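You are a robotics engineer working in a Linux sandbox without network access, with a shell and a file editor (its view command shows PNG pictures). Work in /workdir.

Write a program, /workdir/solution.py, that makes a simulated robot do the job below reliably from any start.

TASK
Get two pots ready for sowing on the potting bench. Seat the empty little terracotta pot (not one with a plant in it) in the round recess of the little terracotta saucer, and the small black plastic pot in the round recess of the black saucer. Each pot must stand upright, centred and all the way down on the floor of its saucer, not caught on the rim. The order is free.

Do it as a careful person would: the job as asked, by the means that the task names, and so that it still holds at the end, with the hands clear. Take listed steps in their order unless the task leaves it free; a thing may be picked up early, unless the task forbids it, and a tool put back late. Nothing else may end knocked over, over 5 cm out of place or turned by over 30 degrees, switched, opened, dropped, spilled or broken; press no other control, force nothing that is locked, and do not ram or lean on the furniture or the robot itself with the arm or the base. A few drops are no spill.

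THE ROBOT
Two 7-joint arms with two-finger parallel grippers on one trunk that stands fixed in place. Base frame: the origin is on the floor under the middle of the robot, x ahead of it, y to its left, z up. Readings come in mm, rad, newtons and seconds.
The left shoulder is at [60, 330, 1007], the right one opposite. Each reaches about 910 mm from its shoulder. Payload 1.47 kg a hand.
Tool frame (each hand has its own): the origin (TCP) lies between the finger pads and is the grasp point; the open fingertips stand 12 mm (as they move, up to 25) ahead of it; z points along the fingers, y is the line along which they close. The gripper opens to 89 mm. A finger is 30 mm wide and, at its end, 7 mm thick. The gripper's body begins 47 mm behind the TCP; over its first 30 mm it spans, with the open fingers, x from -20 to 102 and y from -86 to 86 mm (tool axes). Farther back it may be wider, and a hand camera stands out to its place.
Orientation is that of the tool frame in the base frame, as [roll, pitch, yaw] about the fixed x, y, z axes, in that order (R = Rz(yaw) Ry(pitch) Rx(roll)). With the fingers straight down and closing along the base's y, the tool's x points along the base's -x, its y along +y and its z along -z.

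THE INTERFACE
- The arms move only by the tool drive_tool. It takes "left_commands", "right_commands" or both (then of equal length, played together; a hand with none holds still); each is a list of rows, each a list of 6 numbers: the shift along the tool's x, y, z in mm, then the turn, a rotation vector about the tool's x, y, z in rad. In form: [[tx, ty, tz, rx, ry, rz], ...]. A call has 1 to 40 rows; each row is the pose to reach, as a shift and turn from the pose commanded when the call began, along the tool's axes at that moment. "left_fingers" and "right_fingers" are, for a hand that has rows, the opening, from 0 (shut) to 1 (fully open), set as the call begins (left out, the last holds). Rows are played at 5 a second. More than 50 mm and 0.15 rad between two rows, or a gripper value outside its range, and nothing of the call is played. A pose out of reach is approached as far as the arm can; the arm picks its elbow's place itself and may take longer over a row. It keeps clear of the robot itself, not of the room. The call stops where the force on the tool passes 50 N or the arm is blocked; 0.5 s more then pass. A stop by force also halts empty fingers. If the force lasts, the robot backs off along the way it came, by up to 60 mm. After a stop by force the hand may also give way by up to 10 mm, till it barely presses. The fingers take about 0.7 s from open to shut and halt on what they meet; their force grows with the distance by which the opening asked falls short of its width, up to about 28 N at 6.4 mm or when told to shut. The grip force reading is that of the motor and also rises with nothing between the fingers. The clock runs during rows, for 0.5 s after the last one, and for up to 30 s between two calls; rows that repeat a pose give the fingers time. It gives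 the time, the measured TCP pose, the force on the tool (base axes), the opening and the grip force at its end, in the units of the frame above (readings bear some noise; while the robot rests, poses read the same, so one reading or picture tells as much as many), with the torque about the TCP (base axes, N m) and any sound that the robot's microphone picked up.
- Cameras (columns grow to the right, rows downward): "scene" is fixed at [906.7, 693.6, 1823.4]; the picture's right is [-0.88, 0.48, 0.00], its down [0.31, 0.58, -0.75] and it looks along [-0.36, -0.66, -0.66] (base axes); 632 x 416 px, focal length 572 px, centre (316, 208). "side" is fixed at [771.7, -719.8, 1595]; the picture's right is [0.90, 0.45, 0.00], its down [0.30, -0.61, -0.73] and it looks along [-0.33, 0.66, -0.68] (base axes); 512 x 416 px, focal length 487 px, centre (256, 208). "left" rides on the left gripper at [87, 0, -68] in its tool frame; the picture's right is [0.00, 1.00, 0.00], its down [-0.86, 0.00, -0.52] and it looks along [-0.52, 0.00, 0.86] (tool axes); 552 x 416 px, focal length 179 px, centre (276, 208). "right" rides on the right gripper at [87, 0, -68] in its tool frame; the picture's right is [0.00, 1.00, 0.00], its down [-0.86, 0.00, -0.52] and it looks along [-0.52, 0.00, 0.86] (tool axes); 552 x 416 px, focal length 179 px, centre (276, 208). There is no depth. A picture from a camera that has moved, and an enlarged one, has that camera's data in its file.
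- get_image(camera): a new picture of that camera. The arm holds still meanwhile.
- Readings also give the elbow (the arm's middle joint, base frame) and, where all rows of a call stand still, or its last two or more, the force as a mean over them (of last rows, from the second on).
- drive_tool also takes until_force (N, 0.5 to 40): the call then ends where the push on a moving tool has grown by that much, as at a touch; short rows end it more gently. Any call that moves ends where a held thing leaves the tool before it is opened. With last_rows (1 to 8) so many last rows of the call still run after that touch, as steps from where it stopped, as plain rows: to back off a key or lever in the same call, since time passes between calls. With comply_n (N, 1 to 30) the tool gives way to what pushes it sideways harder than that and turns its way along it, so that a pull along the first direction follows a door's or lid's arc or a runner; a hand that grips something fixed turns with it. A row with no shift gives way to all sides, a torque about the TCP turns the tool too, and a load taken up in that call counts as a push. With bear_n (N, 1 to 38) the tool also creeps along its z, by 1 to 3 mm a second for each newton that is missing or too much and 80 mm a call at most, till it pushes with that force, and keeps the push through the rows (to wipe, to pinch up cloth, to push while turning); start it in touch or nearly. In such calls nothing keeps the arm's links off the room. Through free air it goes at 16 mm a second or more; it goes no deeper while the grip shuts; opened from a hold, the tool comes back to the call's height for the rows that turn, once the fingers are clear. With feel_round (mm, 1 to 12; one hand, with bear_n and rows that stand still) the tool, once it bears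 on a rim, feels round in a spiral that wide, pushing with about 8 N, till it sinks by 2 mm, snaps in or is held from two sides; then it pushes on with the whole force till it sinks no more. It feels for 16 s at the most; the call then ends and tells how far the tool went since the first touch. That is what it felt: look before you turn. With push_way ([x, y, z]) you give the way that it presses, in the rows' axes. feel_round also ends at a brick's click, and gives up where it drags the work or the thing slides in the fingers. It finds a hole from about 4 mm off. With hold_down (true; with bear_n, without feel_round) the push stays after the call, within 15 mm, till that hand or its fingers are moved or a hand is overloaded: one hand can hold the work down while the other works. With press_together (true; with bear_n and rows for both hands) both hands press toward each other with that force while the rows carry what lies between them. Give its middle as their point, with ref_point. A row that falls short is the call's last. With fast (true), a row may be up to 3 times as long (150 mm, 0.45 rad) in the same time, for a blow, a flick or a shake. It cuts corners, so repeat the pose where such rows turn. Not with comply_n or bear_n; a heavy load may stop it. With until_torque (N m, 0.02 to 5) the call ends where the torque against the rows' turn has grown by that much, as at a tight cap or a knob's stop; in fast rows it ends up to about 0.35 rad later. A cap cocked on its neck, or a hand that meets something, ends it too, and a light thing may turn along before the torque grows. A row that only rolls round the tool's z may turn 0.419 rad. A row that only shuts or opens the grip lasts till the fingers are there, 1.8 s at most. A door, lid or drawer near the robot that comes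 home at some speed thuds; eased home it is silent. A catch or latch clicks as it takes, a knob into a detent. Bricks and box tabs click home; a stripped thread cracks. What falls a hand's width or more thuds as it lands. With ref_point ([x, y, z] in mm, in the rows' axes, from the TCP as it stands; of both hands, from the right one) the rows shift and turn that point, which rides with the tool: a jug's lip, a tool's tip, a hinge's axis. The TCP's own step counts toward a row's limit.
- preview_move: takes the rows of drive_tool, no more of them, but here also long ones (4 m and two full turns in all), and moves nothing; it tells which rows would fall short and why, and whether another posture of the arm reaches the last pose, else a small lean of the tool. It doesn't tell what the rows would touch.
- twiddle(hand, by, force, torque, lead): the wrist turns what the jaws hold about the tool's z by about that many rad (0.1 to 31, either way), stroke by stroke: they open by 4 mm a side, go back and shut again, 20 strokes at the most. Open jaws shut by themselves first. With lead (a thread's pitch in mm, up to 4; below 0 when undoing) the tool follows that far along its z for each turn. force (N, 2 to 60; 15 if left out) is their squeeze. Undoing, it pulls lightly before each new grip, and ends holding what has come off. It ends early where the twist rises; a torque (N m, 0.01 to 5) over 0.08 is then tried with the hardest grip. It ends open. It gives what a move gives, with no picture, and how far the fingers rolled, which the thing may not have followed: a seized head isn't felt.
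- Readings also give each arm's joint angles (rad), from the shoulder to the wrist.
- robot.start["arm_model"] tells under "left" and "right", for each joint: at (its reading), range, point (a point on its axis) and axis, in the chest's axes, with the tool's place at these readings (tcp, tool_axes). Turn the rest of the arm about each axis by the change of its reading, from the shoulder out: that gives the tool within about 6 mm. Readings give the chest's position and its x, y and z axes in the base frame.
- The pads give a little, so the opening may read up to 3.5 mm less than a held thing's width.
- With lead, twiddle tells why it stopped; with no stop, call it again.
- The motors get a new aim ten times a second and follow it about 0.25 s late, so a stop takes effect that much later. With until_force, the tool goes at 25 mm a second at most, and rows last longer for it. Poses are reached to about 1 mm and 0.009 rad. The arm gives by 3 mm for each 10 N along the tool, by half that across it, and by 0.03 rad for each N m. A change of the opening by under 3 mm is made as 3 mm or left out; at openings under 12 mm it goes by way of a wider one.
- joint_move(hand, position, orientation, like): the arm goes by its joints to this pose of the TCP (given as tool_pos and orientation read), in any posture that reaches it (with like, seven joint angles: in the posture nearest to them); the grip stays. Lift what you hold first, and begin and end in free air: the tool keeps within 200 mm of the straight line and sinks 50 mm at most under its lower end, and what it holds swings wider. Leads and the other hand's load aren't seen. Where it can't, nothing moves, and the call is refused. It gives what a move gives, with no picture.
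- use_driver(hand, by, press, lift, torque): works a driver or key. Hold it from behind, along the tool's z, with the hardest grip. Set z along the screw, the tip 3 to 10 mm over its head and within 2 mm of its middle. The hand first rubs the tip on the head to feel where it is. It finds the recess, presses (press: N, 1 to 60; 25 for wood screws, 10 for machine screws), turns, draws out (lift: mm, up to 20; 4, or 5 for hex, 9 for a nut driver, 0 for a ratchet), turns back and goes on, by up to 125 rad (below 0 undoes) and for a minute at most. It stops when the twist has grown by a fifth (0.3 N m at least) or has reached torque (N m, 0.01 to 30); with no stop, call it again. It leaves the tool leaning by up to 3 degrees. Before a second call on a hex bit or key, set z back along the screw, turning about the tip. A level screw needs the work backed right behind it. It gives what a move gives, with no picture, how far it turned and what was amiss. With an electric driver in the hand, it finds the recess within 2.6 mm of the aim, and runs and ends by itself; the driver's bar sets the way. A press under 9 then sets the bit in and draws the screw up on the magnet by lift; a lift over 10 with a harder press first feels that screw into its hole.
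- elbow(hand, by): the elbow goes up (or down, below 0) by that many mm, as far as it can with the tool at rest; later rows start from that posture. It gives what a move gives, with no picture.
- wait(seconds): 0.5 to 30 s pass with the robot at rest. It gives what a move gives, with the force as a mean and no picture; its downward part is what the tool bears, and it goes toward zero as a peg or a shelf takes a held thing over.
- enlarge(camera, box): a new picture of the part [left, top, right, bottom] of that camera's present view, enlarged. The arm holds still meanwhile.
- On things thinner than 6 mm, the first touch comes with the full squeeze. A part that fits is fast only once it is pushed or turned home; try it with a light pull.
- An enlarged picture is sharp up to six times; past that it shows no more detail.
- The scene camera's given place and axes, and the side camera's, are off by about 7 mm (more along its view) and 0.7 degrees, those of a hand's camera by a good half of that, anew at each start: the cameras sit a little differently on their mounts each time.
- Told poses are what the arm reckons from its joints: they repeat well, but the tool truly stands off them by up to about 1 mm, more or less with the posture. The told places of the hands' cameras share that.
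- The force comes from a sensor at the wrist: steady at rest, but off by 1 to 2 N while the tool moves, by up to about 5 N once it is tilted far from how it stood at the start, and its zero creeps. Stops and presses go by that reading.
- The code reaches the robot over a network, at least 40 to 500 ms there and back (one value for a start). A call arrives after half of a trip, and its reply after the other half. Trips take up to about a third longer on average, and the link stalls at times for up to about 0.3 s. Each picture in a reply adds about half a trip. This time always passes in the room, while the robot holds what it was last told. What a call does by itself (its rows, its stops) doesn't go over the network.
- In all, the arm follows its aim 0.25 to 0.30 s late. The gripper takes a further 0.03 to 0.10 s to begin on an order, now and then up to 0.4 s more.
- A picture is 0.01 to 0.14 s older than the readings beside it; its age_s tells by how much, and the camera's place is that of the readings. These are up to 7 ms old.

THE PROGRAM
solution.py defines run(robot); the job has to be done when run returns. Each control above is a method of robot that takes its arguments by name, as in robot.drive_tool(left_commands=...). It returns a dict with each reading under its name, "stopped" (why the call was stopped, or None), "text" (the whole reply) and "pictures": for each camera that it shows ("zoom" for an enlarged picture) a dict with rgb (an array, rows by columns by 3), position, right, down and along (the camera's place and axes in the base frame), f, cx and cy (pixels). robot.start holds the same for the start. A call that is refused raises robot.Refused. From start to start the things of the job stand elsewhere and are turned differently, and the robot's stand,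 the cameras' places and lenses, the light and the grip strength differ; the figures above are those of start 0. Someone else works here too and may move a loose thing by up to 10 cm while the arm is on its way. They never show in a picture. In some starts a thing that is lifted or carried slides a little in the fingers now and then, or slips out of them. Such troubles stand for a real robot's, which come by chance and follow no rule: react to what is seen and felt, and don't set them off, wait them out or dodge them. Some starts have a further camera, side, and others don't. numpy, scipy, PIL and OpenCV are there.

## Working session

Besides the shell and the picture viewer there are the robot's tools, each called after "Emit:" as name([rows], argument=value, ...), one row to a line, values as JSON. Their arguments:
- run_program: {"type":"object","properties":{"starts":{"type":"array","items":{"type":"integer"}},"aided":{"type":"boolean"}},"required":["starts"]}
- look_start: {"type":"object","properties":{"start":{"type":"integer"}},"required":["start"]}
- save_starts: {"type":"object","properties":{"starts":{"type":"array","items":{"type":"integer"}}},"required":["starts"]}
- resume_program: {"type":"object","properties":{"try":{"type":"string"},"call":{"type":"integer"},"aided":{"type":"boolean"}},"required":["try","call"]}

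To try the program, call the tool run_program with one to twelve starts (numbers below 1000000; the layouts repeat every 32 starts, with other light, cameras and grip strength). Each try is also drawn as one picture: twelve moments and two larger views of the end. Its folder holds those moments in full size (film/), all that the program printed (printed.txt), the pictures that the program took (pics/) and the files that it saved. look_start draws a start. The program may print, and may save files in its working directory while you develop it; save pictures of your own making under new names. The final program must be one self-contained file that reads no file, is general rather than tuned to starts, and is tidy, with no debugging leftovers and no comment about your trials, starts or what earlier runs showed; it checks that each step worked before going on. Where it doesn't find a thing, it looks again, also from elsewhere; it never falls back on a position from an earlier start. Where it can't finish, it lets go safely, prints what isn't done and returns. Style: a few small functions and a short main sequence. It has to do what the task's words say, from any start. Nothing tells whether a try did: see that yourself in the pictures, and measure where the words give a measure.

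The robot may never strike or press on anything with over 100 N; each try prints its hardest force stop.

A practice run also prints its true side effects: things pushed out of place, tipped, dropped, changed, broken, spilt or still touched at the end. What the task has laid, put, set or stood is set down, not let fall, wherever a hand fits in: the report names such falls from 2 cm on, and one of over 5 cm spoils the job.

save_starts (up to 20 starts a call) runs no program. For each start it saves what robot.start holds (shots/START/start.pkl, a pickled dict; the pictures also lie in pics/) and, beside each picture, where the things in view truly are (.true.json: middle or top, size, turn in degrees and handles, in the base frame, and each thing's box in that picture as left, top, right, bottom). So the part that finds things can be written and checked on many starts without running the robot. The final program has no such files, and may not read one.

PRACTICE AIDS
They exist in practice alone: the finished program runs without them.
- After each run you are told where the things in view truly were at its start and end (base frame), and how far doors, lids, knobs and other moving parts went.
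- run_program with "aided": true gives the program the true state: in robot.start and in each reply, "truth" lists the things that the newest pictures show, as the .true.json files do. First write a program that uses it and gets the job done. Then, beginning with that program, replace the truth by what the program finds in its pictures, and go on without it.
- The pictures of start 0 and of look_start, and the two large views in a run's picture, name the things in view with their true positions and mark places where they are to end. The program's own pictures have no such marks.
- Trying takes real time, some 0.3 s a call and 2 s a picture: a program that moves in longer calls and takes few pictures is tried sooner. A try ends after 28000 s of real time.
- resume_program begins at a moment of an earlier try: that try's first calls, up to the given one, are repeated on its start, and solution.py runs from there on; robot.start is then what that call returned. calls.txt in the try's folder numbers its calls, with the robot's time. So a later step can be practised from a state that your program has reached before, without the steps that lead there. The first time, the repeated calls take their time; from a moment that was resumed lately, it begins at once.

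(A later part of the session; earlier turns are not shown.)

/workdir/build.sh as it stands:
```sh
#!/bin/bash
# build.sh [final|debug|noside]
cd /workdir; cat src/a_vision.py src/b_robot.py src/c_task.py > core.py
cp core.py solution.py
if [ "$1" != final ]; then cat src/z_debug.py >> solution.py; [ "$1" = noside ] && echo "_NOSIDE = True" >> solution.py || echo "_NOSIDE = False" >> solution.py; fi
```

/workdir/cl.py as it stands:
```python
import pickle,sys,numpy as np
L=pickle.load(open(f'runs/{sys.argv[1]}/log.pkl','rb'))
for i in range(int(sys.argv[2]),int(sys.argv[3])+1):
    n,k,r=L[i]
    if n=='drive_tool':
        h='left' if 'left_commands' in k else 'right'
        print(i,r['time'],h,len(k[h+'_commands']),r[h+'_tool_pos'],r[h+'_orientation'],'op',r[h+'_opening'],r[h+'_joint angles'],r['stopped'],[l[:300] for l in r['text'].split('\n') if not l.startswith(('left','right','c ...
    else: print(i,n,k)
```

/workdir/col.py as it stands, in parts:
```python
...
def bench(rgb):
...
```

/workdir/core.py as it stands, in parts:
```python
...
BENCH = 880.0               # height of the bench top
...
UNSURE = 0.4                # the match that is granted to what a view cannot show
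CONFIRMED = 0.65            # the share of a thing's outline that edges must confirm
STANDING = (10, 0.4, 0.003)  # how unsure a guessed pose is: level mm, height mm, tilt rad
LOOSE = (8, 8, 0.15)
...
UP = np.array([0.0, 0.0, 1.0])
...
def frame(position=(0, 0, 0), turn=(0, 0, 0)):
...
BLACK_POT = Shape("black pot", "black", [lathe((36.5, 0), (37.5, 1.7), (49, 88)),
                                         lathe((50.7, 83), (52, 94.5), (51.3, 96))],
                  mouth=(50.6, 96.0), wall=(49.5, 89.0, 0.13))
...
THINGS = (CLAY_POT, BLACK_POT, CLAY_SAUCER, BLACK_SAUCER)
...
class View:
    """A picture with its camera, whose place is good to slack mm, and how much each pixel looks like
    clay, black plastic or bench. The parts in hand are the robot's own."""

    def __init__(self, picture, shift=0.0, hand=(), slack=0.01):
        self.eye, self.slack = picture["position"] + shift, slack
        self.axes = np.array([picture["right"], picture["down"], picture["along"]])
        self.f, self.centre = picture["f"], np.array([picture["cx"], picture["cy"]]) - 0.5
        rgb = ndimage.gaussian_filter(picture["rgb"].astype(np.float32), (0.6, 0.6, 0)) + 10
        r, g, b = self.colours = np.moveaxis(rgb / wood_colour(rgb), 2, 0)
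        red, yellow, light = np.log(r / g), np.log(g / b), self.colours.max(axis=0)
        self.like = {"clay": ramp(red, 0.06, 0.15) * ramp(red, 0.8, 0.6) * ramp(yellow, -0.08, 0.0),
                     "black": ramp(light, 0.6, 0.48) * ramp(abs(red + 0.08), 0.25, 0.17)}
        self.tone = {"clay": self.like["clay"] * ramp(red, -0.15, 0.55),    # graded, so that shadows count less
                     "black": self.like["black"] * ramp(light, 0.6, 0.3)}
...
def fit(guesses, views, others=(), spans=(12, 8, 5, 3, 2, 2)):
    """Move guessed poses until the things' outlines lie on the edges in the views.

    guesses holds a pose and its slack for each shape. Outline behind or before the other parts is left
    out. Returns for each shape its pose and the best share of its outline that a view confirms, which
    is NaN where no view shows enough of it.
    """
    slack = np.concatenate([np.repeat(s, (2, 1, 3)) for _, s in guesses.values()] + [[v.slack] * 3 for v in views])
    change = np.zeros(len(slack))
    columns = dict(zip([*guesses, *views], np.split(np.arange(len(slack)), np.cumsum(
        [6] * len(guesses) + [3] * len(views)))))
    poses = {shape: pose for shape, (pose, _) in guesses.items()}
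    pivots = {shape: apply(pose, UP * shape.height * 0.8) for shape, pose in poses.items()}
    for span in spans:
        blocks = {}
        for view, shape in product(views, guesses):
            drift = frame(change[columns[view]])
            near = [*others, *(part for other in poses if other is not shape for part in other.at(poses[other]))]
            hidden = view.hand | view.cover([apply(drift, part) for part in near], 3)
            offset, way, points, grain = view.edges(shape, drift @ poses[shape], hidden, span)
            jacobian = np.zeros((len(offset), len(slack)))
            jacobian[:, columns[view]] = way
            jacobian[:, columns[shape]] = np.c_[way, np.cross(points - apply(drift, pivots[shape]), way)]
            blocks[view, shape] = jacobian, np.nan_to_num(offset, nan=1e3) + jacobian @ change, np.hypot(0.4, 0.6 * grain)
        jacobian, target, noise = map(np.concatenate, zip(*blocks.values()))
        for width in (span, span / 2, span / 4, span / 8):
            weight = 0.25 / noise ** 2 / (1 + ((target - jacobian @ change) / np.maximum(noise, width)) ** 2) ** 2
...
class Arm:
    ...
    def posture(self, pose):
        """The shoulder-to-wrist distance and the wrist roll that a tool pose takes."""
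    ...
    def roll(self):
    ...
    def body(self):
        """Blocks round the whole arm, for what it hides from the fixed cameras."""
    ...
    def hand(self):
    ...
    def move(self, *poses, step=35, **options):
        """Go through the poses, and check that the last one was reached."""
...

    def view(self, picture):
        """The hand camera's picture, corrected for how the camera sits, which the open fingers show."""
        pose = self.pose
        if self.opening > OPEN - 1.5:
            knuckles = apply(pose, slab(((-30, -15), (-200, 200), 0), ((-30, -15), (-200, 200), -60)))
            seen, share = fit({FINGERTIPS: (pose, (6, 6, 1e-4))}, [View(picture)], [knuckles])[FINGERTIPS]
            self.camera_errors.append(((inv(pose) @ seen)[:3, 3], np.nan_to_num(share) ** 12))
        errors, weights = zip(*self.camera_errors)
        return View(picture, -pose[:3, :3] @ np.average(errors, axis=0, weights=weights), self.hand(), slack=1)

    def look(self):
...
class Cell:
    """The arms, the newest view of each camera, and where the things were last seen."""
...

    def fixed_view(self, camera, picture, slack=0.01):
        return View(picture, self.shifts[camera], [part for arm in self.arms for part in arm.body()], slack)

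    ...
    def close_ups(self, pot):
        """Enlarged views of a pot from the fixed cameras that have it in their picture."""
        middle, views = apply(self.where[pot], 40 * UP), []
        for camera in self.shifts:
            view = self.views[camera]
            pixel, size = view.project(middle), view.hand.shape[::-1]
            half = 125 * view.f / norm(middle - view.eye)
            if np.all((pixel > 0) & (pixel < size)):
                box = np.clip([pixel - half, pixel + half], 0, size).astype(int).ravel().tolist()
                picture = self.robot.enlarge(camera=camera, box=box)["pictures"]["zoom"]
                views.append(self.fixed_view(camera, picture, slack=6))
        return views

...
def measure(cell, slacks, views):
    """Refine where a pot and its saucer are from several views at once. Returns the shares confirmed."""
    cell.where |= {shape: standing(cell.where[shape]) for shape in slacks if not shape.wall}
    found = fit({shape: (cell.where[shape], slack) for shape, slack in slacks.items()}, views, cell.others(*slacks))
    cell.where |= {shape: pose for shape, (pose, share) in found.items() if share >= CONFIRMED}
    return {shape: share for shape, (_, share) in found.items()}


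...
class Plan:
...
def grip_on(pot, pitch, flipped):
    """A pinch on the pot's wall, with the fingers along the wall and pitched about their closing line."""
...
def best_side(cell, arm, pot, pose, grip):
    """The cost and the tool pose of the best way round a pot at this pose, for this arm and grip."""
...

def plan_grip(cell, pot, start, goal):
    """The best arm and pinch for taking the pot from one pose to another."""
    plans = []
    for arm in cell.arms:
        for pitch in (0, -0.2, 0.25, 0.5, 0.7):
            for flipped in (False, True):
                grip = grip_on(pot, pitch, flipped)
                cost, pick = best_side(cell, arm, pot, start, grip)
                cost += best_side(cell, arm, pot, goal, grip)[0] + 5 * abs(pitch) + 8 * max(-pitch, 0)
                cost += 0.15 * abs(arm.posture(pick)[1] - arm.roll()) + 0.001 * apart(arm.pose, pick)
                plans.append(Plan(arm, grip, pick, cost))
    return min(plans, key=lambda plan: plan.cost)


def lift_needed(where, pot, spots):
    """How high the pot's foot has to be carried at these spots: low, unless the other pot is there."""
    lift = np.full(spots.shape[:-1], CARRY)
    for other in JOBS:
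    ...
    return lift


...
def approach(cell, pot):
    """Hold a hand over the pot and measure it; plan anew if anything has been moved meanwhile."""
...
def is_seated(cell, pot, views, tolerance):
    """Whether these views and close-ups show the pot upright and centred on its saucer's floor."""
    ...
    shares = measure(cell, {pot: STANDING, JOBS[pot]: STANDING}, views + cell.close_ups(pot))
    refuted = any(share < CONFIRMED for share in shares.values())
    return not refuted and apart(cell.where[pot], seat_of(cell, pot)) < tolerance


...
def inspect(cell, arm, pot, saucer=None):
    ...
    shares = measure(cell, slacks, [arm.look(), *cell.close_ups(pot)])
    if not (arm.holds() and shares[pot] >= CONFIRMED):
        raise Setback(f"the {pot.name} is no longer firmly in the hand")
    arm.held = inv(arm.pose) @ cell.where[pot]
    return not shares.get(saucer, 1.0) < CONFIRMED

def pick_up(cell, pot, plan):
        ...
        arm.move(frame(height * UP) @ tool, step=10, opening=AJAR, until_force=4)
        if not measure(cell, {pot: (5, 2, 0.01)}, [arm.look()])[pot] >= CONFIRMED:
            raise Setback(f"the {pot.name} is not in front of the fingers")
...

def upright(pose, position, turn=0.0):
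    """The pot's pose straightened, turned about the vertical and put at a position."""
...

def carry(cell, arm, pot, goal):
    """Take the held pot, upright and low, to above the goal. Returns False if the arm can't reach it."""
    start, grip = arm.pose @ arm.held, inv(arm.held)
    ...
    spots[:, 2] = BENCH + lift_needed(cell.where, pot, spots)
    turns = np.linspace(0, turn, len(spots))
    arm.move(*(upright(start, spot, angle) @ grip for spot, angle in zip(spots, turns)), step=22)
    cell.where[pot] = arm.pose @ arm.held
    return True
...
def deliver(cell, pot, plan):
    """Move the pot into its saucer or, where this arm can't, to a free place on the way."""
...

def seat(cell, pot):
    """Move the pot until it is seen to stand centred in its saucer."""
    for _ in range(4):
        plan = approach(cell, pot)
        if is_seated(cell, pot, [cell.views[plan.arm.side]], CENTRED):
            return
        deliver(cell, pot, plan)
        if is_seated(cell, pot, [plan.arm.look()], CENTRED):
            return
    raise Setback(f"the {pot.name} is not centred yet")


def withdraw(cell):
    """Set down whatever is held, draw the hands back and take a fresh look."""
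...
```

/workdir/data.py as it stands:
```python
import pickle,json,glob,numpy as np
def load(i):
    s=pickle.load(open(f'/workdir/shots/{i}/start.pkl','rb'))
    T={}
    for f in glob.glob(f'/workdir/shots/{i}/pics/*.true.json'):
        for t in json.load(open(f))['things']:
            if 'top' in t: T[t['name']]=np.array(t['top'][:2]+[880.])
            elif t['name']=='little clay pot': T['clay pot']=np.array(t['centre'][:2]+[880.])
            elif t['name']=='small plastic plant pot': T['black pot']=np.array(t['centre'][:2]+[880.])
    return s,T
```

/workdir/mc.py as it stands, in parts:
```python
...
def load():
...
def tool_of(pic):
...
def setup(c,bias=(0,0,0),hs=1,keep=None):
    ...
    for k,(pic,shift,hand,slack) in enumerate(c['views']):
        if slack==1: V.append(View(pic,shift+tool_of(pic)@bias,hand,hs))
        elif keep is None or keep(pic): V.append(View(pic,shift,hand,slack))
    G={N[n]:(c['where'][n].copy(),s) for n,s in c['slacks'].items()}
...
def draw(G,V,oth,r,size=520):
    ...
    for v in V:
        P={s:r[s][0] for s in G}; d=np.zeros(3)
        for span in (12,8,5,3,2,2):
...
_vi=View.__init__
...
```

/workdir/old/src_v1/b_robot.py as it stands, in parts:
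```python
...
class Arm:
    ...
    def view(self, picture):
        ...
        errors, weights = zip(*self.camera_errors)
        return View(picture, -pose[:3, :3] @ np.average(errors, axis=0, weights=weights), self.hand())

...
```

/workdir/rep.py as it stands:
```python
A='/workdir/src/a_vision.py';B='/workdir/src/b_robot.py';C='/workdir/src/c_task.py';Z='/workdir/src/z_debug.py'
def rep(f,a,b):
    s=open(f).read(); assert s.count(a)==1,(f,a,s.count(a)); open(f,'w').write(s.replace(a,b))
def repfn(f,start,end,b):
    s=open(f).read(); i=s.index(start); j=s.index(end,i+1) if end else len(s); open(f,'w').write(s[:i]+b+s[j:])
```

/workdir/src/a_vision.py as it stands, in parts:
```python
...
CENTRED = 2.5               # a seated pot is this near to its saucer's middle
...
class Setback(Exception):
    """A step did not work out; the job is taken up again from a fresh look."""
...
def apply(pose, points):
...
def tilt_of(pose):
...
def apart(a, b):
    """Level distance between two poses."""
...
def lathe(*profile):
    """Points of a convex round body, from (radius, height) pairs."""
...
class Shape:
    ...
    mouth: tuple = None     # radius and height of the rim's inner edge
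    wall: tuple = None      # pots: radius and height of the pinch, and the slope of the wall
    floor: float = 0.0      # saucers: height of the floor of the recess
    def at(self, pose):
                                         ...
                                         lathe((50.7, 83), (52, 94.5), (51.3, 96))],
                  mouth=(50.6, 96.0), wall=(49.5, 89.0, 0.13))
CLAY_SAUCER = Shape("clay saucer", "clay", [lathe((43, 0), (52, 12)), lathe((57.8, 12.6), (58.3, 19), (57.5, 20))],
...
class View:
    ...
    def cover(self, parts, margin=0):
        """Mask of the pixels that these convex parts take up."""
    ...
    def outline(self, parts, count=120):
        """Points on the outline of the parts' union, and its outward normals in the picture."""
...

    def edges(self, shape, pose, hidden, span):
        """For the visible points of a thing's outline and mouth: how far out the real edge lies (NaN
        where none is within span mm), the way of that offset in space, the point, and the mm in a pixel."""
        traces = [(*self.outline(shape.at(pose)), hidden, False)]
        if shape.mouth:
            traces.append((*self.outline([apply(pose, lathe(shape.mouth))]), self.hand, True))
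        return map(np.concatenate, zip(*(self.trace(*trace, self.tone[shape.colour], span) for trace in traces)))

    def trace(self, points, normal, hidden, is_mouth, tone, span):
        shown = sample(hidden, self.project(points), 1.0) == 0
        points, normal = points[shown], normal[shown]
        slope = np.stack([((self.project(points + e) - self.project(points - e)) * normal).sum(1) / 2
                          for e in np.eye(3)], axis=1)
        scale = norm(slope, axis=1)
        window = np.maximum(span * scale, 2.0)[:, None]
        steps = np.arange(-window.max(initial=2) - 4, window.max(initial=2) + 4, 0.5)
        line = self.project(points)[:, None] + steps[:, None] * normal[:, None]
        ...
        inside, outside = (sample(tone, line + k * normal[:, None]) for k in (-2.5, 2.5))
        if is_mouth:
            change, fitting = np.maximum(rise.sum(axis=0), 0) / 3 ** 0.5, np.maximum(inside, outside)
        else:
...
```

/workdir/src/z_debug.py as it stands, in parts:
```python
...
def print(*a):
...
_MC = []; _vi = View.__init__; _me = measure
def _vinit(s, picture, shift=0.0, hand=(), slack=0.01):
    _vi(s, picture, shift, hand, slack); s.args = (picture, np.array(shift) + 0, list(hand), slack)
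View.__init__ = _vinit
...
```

View /workdir/v/a.png

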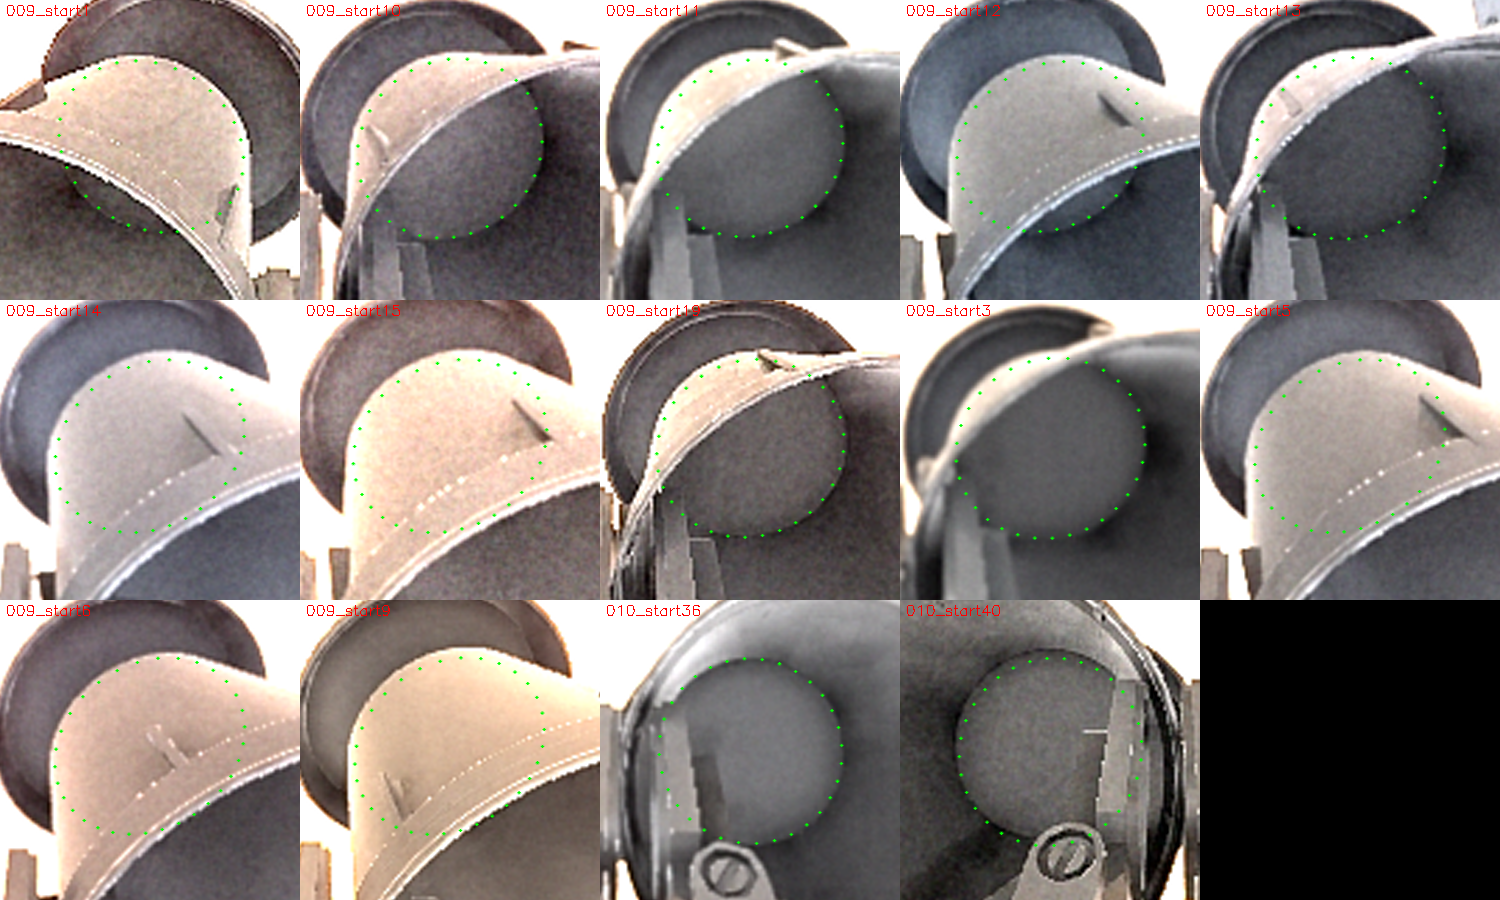

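```bash
cd /workdir && python - <<'E'
from rep import *
rep(A,"    wall: tuple = None ","    bottom: tuple = None    # radius and height of the floor that shows through the mouth\n    wall: tuple = None ")
rep(A,"mouth=(50.6, 96.0), wall","mouth=(50.6, 96.0), bottom=(35.6, 2.0), wall")
repfn(A,"    def edges(self, shape","        shown = ",'''    def edges(self, shape, pose, hidden, span):
        """For the visible points of a thing's outline, mouth and bottom: how far out the real edge lies
        (NaN where none is within span mm), the way of that offset in space, the point, and the mm in a pixel."""
        traces = [(*self.outline(shape.at(pose)), hidden, 0)]
        if shape.mouth:
            mouth = apply(pose, lathe(shape.mouth))
            traces.append((*self.outline([mouth]), self.hand, 1))
            if shape.bottom:
                walled = self.hand | ndimage.maximum_filter(~self.cover([mouth]), 7)
                traces.append((*self.outline([apply(pose, lathe(shape.bottom))], 60), walled, -1))
        return map(np.concatenate, zip(*(self.trace(*trace, self.tone[shape.colour], span) for trace in traces)))

    def trace(self, points, normal, hidden, lighter, tone, span):
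        """Search across a line for its edge: where the tone ends or, inside a thing, where it gets
        lighter (1) or darker (-1) outward."""
''')
rep(A,'''        if is_mouth:
            change, fitting = np.maximum(rise.sum(axis=0), 0) / 3 ** 0.5''','''        if lighter:
            change, fitting = np.maximum(lighter * rise.sum(axis=0), 0) / 3 ** 0.5''')
E
./build.sh noside; time python ev.py v; python t_plan.py | grep -v "miss\[\]"
```

```text
both 104 heldC rms 0.96 max 1.8 sh 0.998 0.994 tilt 0.5 | heldB rms 0.71 max 1.4 sh 0.947 0.995 tilt 0.6 | seatC rms 0.71 max 1.7 sh 0.998 0.990 tilt 0.1 | seatB rms 0.69 max 1.0 sh 0.933 0.994 tilt 0.1 |
{}
scene 302 heldC rms 1.05 max 2.4 sh 0.992 0.983 tilt 0.5 | heldB rms 1.30 max 2.5 sh 0.929 0.963 tilt 0.7 | seatC rms 1.16 max 3.6 sh 0.995 0.973 tilt 0.1 | seatB rms 0.90 max 2.1 sh 0.917 0.953 tilt 0.1 |
    010_start16 70 [-1.16, -3.37, 0.65, 0.0, 1.0, 0.71, 1.0, 0.23]
    010_start16 84 [-0.99, -2.73, 0.71, 0.0, 1.0, 0.7, 1.0, 0.21]
{'010_start16': 2}
     FALSE clay pot [730. 252.] [0.82, 0.49, nan, nan] True
     FALSE clay pot [718. 234.] [0.82, nan, 0.0] True
     FALSE black saucer [688. -18.] [0.8, nan, nan, nan] True
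     FALSE black saucer [718. -24.] [0.8, nan, nan] True
     FALSE clay pot [ 676. -348.] [0.0, 0.76, nan, nan] True
     FALSE clay pot [ 976. -390.] [nan, nan, 0.7] True
     FALSE clay pot [ 928. -408.] [nan, nan, 0.68] True
     FALSE clay pot [ 712. -378.] [0.71, 0.49, nan, 0.0] True
     FALSE clay pot [ 700. -378.] [0.71, nan, 0.0] True
     FALSE clay pot [ 766. -366.] [0.94, nan, 0.0] True
     FALSE black saucer [280. 264.] [0.8, nan, nan, nan] True
     FALSE black saucer [280. 264.] [0.8, nan, nan] True
     true clay pot [598. 162.] [0.69, 0.85, 0.81, 0.84] True
     true clay pot [598. 150.] [0.7, 0.81, 0.84] True
     true clay pot [580. -78.] [0.83, 0.83, 0.84] True
     FALSE clay saucer [1018. -282.] [nan, 0.68, nan, nan] True
real	0m27.656s
user	0m51.801s
sys	0m1.571s
```

```bash
cd /workdir && python - <<'E'
from rep import *
rep(A,'''    """A picture with its camera, whose place is good to slack mm, and how much each pixel looks like
    clay, black plastic or bench. The parts in hand are the robot's own."""

    def __init__(self, picture, shift=0.0, hand=(), slack=0.01):
        self.eye, self.slack = picture["position"] + shift, slack
''','''    """A picture with its camera, and how much each pixel looks like clay, black plastic, leaf or bench.
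    The parts in hand are the robot's own."""

    def __init__(self, picture, shift=0.0, hand=()):
        self.eye = picture["position"] + shift
''')
rep(A,'''    slack = np.concatenate([np.repeat(s, (2, 1, 3)) for _, s in guesses.values()] + [[v.slack] * 3 for v in views])
    change = np.zeros(len(slack))
    columns = dict(zip([*guesses, *views], np.split(np.arange(len(slack)), np.cumsum(
        [6] * len(guesses) + [3] * len(views)))))
    poses = {shape: pose for shape, (pose, _) in guesses.items()}
    pivots = {shape: apply(pose, UP * shape.height * 0.8) for shape, pose in poses.items()}
''','''    poses = {shape: pose for shape, (pose, _) in guesses.items()}
    pivots = {shape: apply(pose, UP * shape.height * 0.8) for shape, pose in poses.items()}
    slacks = {shape: np.repeat(slack, (2, 1, 3)) for shape, (_, slack) in guesses.items()}
    slacks |= {view: np.full(3, ASKEW * min(norm(view.eye - pivot) for pivot in pivots.values())) for view in views}
    slack = np.concatenate(list(slacks.values()))
    columns = dict(zip(slacks, np.split(np.arange(len(slack)), np.cumsum([len(s) for s in slacks.values()]))))
    change = np.zeros(len(slack))
''')
rep(A,"STANDING = (","ASKEW = 0.006               # how far a camera's aim may be off\nSTANDING = (")
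rep(A,"CONFIRMED = 0.65            # the share of a thing's outline that edges must confirm\n","CONFIRMED = 0.65            # the share of a thing's outline that edges must confirm to find it,\nFOLLOWED = 0.5              # and to keep track of it\n")
rep(B,", self.hand(), slack=1)",", self.hand())")
rep(B,'''picture, slack=0.01):
        return View(picture, self.shifts[camera], [part for arm in self.arms for part in arm.body()], slack)''','''picture):
        return View(picture, self.shifts[camera], [part for arm in self.arms for part in arm.body()])''')
rep(B,"self.fixed_view(camera, picture, slack=6)","self.fixed_view(camera, picture)")
rep(C,"found.items() if share >= CONFIRMED}","found.items() if share >= FOLLOWED}")
rep(C,"any(share < CONFIRMED for share in shares.values())","any(share < FOLLOWED for share in shares.values())")
rep(C,"shares[pot] >= CONFIRMED","shares[pot] >= FOLLOWED")
rep(C,"shares.get(saucer, 1.0) < CONFIRMED","shares.get(saucer, 1.0) < FOLLOWED")
rep(C,"[arm.look()])[pot] >= CONFIRMED","[arm.look()])[pot] >= FOLLOWED")
rep(Z,'''def _vinit(s, picture, shift=0.0, hand=(), slack=0.01):
    _vi(s, picture, shift, hand, slack); s.args = (picture, np.array(shift) + 0, list(hand), slack)''','''def _vinit(s, picture, shift=0.0, hand=()):
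    _vi(s, picture, shift, hand); s.args = (picture, np.array(shift) + 0, list(hand), 1 if picture['f'] < 300 else 6)''')
rep('mc.py',"View(pic,shift+tool_of(pic)@bias,hand,hs)","View(pic,shift+tool_of(pic)@bias,hand)")
rep('mc.py',"View(pic,shift,hand,slack)","View(pic,shift,hand)")
rep('mc.py',"P={s:r[s][0] for s in G}; d=np.zeros(3)","P={s:r[s][0] for s in G}; d=np.zeros(3); v.slack=ASKEW*norm(v.eye-list(P.values())[0][:3,3])")
E
./build.sh noside; python ev.py v; python t_plan.py | cut -c1-70 | paste - - | head -40; cat > t_reach.py <<'E'
from core import *
from data import load
class R: pass
s,T=load(0); r=R(); r.start=s; c=Cell(r); c.is_clear=lambda p: np.ones(p.shape[:-1],bool)
arm=c.arms[1]; print(arm.length,arm.wrist_back,arm.wrist_aside,arm.shoulder)
for pitch in (0,.1,.25,.35,.5,.55,.7,.85,1):
    out=[]
    for d in range(700,1000,5):
        if min(best_side(c,arm,BLACK_POT,frame([arm.shoulder[0]+d,arm.shoulder[1],BENCH]),grip_on(BLACK_POT,pitch,f))[0] for f in (0,1))<100: out.append(d)
    print(pitch,max(out))
for i in range(22):
    s,T=load(i); print(i,[int(min(norm(T[x.name][:2]-[60,y]) for y in(-330,330))) for x in THINGS],end='; ')
E
python t_reach.py
```

```text
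both 104 heldC rms 0.91 max 1.8 sh 0.998 0.982 tilt 0.5 | heldB rms 0.69 max 1.4 sh 0.941 0.998 tilt 0.6 | seatC rms 0.69 max 1.6 sh 0.998 0.987 tilt 0.1 | seatB rms 0.69 max 1.1 sh 0.933 0.995 tilt 0.1 |
{}
scene 302 heldC rms 1.07 max 2.5 sh 0.988 0.977 tilt 0.6 | heldB rms 1.37 max 2.7 sh 0.928 0.964 tilt 0.8 | seatC rms 1.15 max 3.4 sh 0.995 0.973 tilt 0.1 | seatB rms 0.92 max 2.1 sh 0.916 0.953 tilt 0.1 |
    010_start16 70 [-1.11, -3.23, 0.65, 0.0, 1.0, 0.71, 1.0, 0.22]
    010_start16 84 [-0.98, -2.6, 0.76, 0.0, 1.0, 0.7, 1.0, 0.21]
{'010_start16': 2}
0 S miss[] err[2, 7, 3, 5] 1.3s	0 - miss[] err[2, 7, 3, 5] 0.9s
1 S miss[] err[0, 2, 12, 0] 1.3s	     FALSE clay pot [730. 252.] [0.91, 0.49, nan, nan] True
1 - miss[] err[0, 2, 12, 0] 1.0s	     FALSE clay pot [718. 234.] [0.91, nan, 0.0] True
2 S miss[] err[2, 5, 6, 9] 1.1s	2 - miss[] err[2, 5, 6, 9] 0.8s
3 S miss[] err[0, 5, 2, 4] 1.1s	     FALSE clay pot [ 676. -348.] [0.0, 0.88, nan, nan] True
3 - miss[] err[0, 5, 2, 4] 0.9s	4 S miss[] err[2, 9, 2, 4] 1.3s
4 - miss[] err[2, 9, 2, 4] 1.0s	5 S miss[] err[3, 8, 4, 3] 1.3s
5 - miss[] err[3, 8, 4, 3] 0.9s	     FALSE clay pot [ 976. -390.] [nan, nan, 0.7] True
     FALSE clay pot [ 928. -408.] [nan, nan, 0.68] True	6 S miss[] err[0, 2, 7, 7] 1.2s
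     FALSE clay pot [ 712. -378.] [0.73, 0.55, nan, 0.0] True	6 - miss[] err[0, 2, 7, 7] 0.8s
     FALSE clay pot [ 700. -378.] [0.72, nan, 0.0] True	7 S miss[] err[5, 2, 10, 13] 1.0s
7 - miss[] err[14, 2, 10, 13] 0.6s	     FALSE clay pot [ 766. -366.] [0.93, nan, 0.0] True
8 S miss[] err[3, 15, 3, 11] 1.1s	8 - miss[] err[3, 15, 3, 11] 0.8s
9 S miss[] err[0, 2, 6, 2] 1.3s	9 - miss[] err[0, 2, 6, 2] 1.0s
10 S miss[] err[3, 4, 1, 3] 1.2s	10 - miss[] err[3, 4, 1, 3] 0.9s
11 S miss[] err[0, 5, 3, 1] 1.0s	11 - miss[] err[0, 5, 3, 1] 0.8s
12 S miss[] err[2, 6, 0, 1] 1.1s	     FALSE black saucer [280. 264.] [0.8, nan, nan, nan] True
12 - miss[] err[2, 6, 0, 1] 0.8s	     FALSE clay saucer [ 760. -114.] [0.94, nan, nan] True
     FALSE clay saucer [718. -84.] [0.97, 0.0, nan] True	     FALSE black saucer [280. 264.] [0.8, nan, nan] True
13 S miss[] err[2, 4, 3, 1] 1.2s	13 - miss[] err[2, 4, 3, 1] 0.9s
     FALSE clay pot [610. 300.] [0.74, 0.0, nan] True	14 S miss[] err[0, 6, 3, 3] 1.3s
14 - miss[] err[0, 6, 3, 3] 0.9s	15 S miss[] err[3, 6, 1, 3] 1.4s
15 - miss[] err[3, 6, 1, 3] 1.1s	16 S miss[] err[1, 5, 4, 1] 1.4s
16 - miss[] err[1, 5, 4, 1] 1.0s	17 S miss[] err[1, 6, 1, 3] 1.1s
17 - miss[] err[1, 6, 1, 3] 0.7s	18 S miss[] err[3, 9, 2, 0] 1.3s
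18 - miss[] err[3, 9, 2, 0] 0.9s	19 S miss[] err[5, 6, 0, 1] 1.2s
     FALSE clay saucer [1018. -282.] [nan, 0.66, nan, nan] True	19 - miss[] err[5, 6, 0, 1] 0.7s
20 S miss[] err[1, 4, 8, 2] 1.0s	20 - miss[] err[1, 4, 8, 2] 0.7s
21 S miss[] err[0, 5, 1, 3] 1.1s	21 - miss[] err[0, 5, 1, 3] 0.8s
648.8838886504033 246.72711 75.99870783832382 [  60.  -330.2 1007. ]
0 740
0.1 745
0.25 765
0.35 785
0.5 815
0.55 825
0.7 850
0.85 870
1 890
0 [524, 692, 494, 641]; 1 [289, 642, 658, 359]; 2 [571, 703, 556, 654]; 3 [551, 758, 612, 554]; 4 [670, 719, 542, 809]; 5 [486, 738, 516, 499]; 6 [589, 479, 640, 654]; 7 [683, 627, 684, 712]; 8 [763, 762, 469, 804]; 9 [481, 723, 719, 570]; 10 [528, 755, 487, 536]; 11 [537, 656, 576, 694]; 12 [738, 727, 492, 495]; 13 [560, 763, 533, 302]; 14 [558, 689, 487, 502]; 15 [558, 699, 502, 595]; 16 [499, 721, 651, 558]; 17 [528, 739, 545, 585]; 18 [578, 701, 486, 714]; 19 [604, 762, 556, 547]; 20 [646, 727, 554, 621]; 21 [518, 686, 481, 654]; 
```

```bash
cd /workdir && python - <<'E'
from rep import *
rep(A,'''    slacks |= {view: np.full(3, ASKEW * min(norm(view.eye - pivot) for pivot in pivots.values())) for view in views}
''','''    for view in views:      # several views may each be shifted a little, so that they agree
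        slacks[view] = np.full(3, ASKEW * norm(view.eye - next(iter(pivots.values()))) if len(views) > 1 else 0.01)
''')
E
python cl.py 010_start51 16 21 | cut -c1-700;python cl.py 010_start40 154 155 | cut -c1-700
```

```text
16 enlarge {'camera': 'scene', 'box': [30, 199, 125, 294]}
17 29.5 right 25 [816.0, -310.0, 1005.0] [3.091, -0.511, 1.07] op 9.6 [0.0, 1.11, -0.567, 0.396, 0.979, 1.485, -1.258] None []
18 30.5 right 1 [816.1, -309.9, 1005.3] [3.089, -0.511, 1.07] op 9.2 [0.0, 1.11, -0.569, 0.398, 0.979, 1.485, -1.258] None []
19 38.1 right 40 [815.9, -309.2, 969.6] [3.093, -0.515, 1.072] op 9.2 [0.058, 0.983, -0.421, 0.721, 0.843, 1.311, -1.361] stopped in row 34 (right hand): the force on the tool changed by as much as was asked; the commanded pose now lies on the row's line, as far along as the tool got ["stopped in row 34 (right hand): the force on the tool changed by as much as was asked; the commanded pose now lies on the row's line, as far along as the tool got"]
20 39.9 right 4 [815.9, -309.2, 969.6] [3.093, -0.515, 1.072] op 43.6 [0.058, 0.983, -0.422, 0.721, 0.843, 1.311, -1.361] None []
21 42.3 right 8 [796.2, -337.7, 1030.5] [3.093, -0.515, 1.072] op 43.6 [-0.005, 0.915, -0.415, 0.661, 0.815, 1.435, -1.34] None []
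154 211.7 right 5 [795.8, -141.3, 1004.6] [-2.979, -0.686, -1.093] op 9.5 [0.565, 1.124, -0.546, 0.461, -0.168, 1.351, 1.426] None []
155 212.7 right 1 [795.8, -141.3, 1004.6] [-2.979, -0.686, -1.093] op 9.5 [0.565, 1.124, -0.546, 0.461, -0.168, 1.351, 1.426] None []
```

```bash
cd /workdir && python - <<'E'
import pickle
L=pickle.load(open('runs/010_start51/log.pkl','rb'))
print(L[14][2]['time'],L[16][2].get('time'),L[14][2]['right_tool_pos'],L[14][2]['right_orientation'],L[14][2]['right_joint angles'])
print(L[17][2]['text']); print(L[17][1]['right_commands'][:4],L[17][1]['right_commands'][-1]); print(L[17][2].keys())
E
```

```text
27.1 None [811.8, -306.4, 1004.4] [2.997, -0.499, 1.117] [0.197, 0.897, -0.637, 0.85, 0.96, 1.285, -1.431]
time: 29.5
left_tool_pos: [310.3, 499.7, 1207.0]
left_orientation: [3.053, 0.264, 2.019]
left_force: [-0.3, -0.2, -0.6]
left_wrist_torque: [0.0, -0.06, 0.0]
left_opening: 88.8
left_gripper_force: 0.0
left_joint angles: [-0.752, -0.499, -0.052, 1.838, 0.258, 1.801, 1.292]
left_elbow: [-10.9, 268.0, 1288.8]
right_tool_pos: [816.0, -310.0, 1005.0]
right_orientation: [3.091, -0.511, 1.07]
right_force: [0.1, -0.2, -0.2]
right_wrist_torque: [0.0, 0.06, 0.0]
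right_opening: 9.6
right_gripper_force: 26.4
right_joint angles: [0.0, 1.11, -0.567, 0.396, 0.979, 1.485, -1.258]
right_elbow: [341.9, -357.7, 1098.0]
right hand out of reach, approached as far as the arm can: row 3 (row 3: the arm is stretched; short by 6.0 mm and 0.07 rad)
right joints allow a turn about the tool's z of: [4.189, -1.92]
chest position: [-0.1, 0.0, 1006.9]
chest axes: [[1.0, 0.0, 0.0], [0.0, 1.0, 0.0], [0.0, 0.0, 1.0]]
[[-0.3114, 3.0989, -0.2713, 0.0307, 0.0046, 0.0176], [-0.9343, 9.2967, -0.8138, 0.092, 0.0139, 0.0527], [4.1656, 2.0269, 0.2489, 0.1321, 0.0198, 0.0715], [12.4443, -17.5092, 1.9637, 0.136, 0.0202, 0.0646]] [78.9218, -398.0646, -16.8359, 0.2581, 0.0331, -0.1538]
dict_keys(['stopped', 'text', 'time', 'left_tool_pos', 'left_orientation', 'left_force', 'left_wrist_torque', 'left_opening', 'left_gripper_force', 'left_joint angles', 'left_elbow', 'right_tool_pos', 'right_orientation', 'right_force', 'right_wrist_torque', 'right_opening', 'right_gripper_force', 'right_joint angles', 'right_elbow', 'right hand out of reach, approached as far as the arm can', "right joints allow a turn about the tool's z of", 'chest position', 'chest axes', 'truth', 'pictures'])
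```

```bash
cd /workdir && python - <<'E'
from rep import *
repfn(C,"def plan_grip(","def lift_needed",'''def plan_grip(cell, pot, start, goal):
    """The best arm and pinch for taking the pot from one pose to another."""
    plans = []
    for arm, pitch, flipped in product(cell.arms, (0, -0.2, 0.25, 0.5, 0.7, 0.85), (False, True)):
        grip = grip_on(pot, pitch, flipped)
        swivelled = grip_on(pot, pitch - np.clip(pitch / 3, 0, 0.15), flipped)  # the pinch takes up some pitch
        cost, pick = best_side(cell, arm, pot, start, grip)
        cost += best_side(cell, arm, pot, goal, swivelled)[0] + 5 * abs(pitch) + 8 * max(-pitch, 0)
        cost += 0.15 * abs(arm.posture(pick)[1] - arm.roll()) + 0.001 * apart(arm.pose, pick)
        plans.append(Plan(arm, grip, pick, cost))
    return min(plans, key=lambda plan: plan.cost)


''')
repfn(C,"def upright(","def carry(",'''def upright(pose, position, turn=0.0, part=1.0):
    """The pot's pose put at a position and, by this part, straightened and turned about the vertical."""
    axis = np.cross(pose[:3, 2], UP)
    result = frame(turn=part * turn * UP) @ frame(turn=part * tilt_of(pose) * axis / max(norm(axis), 1e-9)) @ pose
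    result[:3, 3] = position
    return result


''')
rep(C,'''    turns = np.linspace(0, turn, len(spots))
    arm.move(*(upright(start, spot, angle) @ grip for spot, angle in zip(spots, turns)), step=22)
''','''    parts = np.arange(1, len(spots) + 1) / len(spots)
    arm.move(*(upright(start, spot, turn, part) @ grip for spot, part in zip(spots, parts)), step=22)
''')
rep(C,'''"""Take the held pot, upright and low, to above the goal.''','''"""Take the held pot, low over the bench, to above the goal.''')
repfn(C,"def seat(cell, pot):","def withdraw",'''def seat(cell, pot):
    """Move the pot until it is seen to stand centred in its saucer."""
    for tolerance in np.linspace(CENTRED, 2 * CENTRED, 5):
        plan = approach(cell, pot)
        if is_seated(cell, pot, [cell.views[plan.arm.side]], tolerance):
            return
        deliver(cell, pot, plan)
        if is_seated(cell, pot, [plan.arm.look()], tolerance):
            return
    raise Setback(f"the {pot.name} is not centred yet")


''')
E
./build.sh noside; sed -i 's/    if 0:/    if 1:/' t_plan.py; python t_plan.py | grep " S " | cut -d' ' -f1,9- | paste - - 
```

```text
0 first clay  | right True 0.2 p0 | right True 1.6 p0	1 first clay  | left True 1.8 p0 | left True 1.3 p0
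2 first clay  | right True 0.3 p0 | right True 2.5 p0	3 first clay  | right True 0.6 p0 | right True 3.9 p-14
4 first clay  | right True 2.2 p0 | right True 6.2 p-40	5 first black | right True 1.3 p0 | right True 3.3 p-14
6 first clay  | right True 2.0 p0 | right True 0.4 p0	7 first clay  | right True 6.1 p-29 | right True 1.6 p0
8 first clay  | right True 5.4 p-29 | right True 7.1 p-49	9 first black | right True 3.6 p0 | right True 1.9 p0
10 first clay  | right True 0.6 p0 | right True 3.9 p-14	11 first clay  | right True 0.9 p0 | right True 1.9 p0
12 first clay  | right True 2.7 p0 | right True 2.5 p0	13 first clay  | left True 0.7 p0 | left True 5.4 p-14
14 first black | right True 1.9 p0 | right True 1.3 p0	15 first clay  | right True 1.4 p0 | right True 1.4 p0
16 first clay  | right True 1.8 p0 | left True 2.2 p0	17 first clay  | right True 1.0 p0 | right True 3.1 p-14
18 first clay  | right True 1.1 p0 | right True 3.7 p0	19 first black | right True 3.3 p-14 | right True 4.5 p-14
20 first clay  | right True 0.9 p0 | right True 2.3 p0	21 first clay  | right True 2.0 p0 | right True 1.6 p0
```

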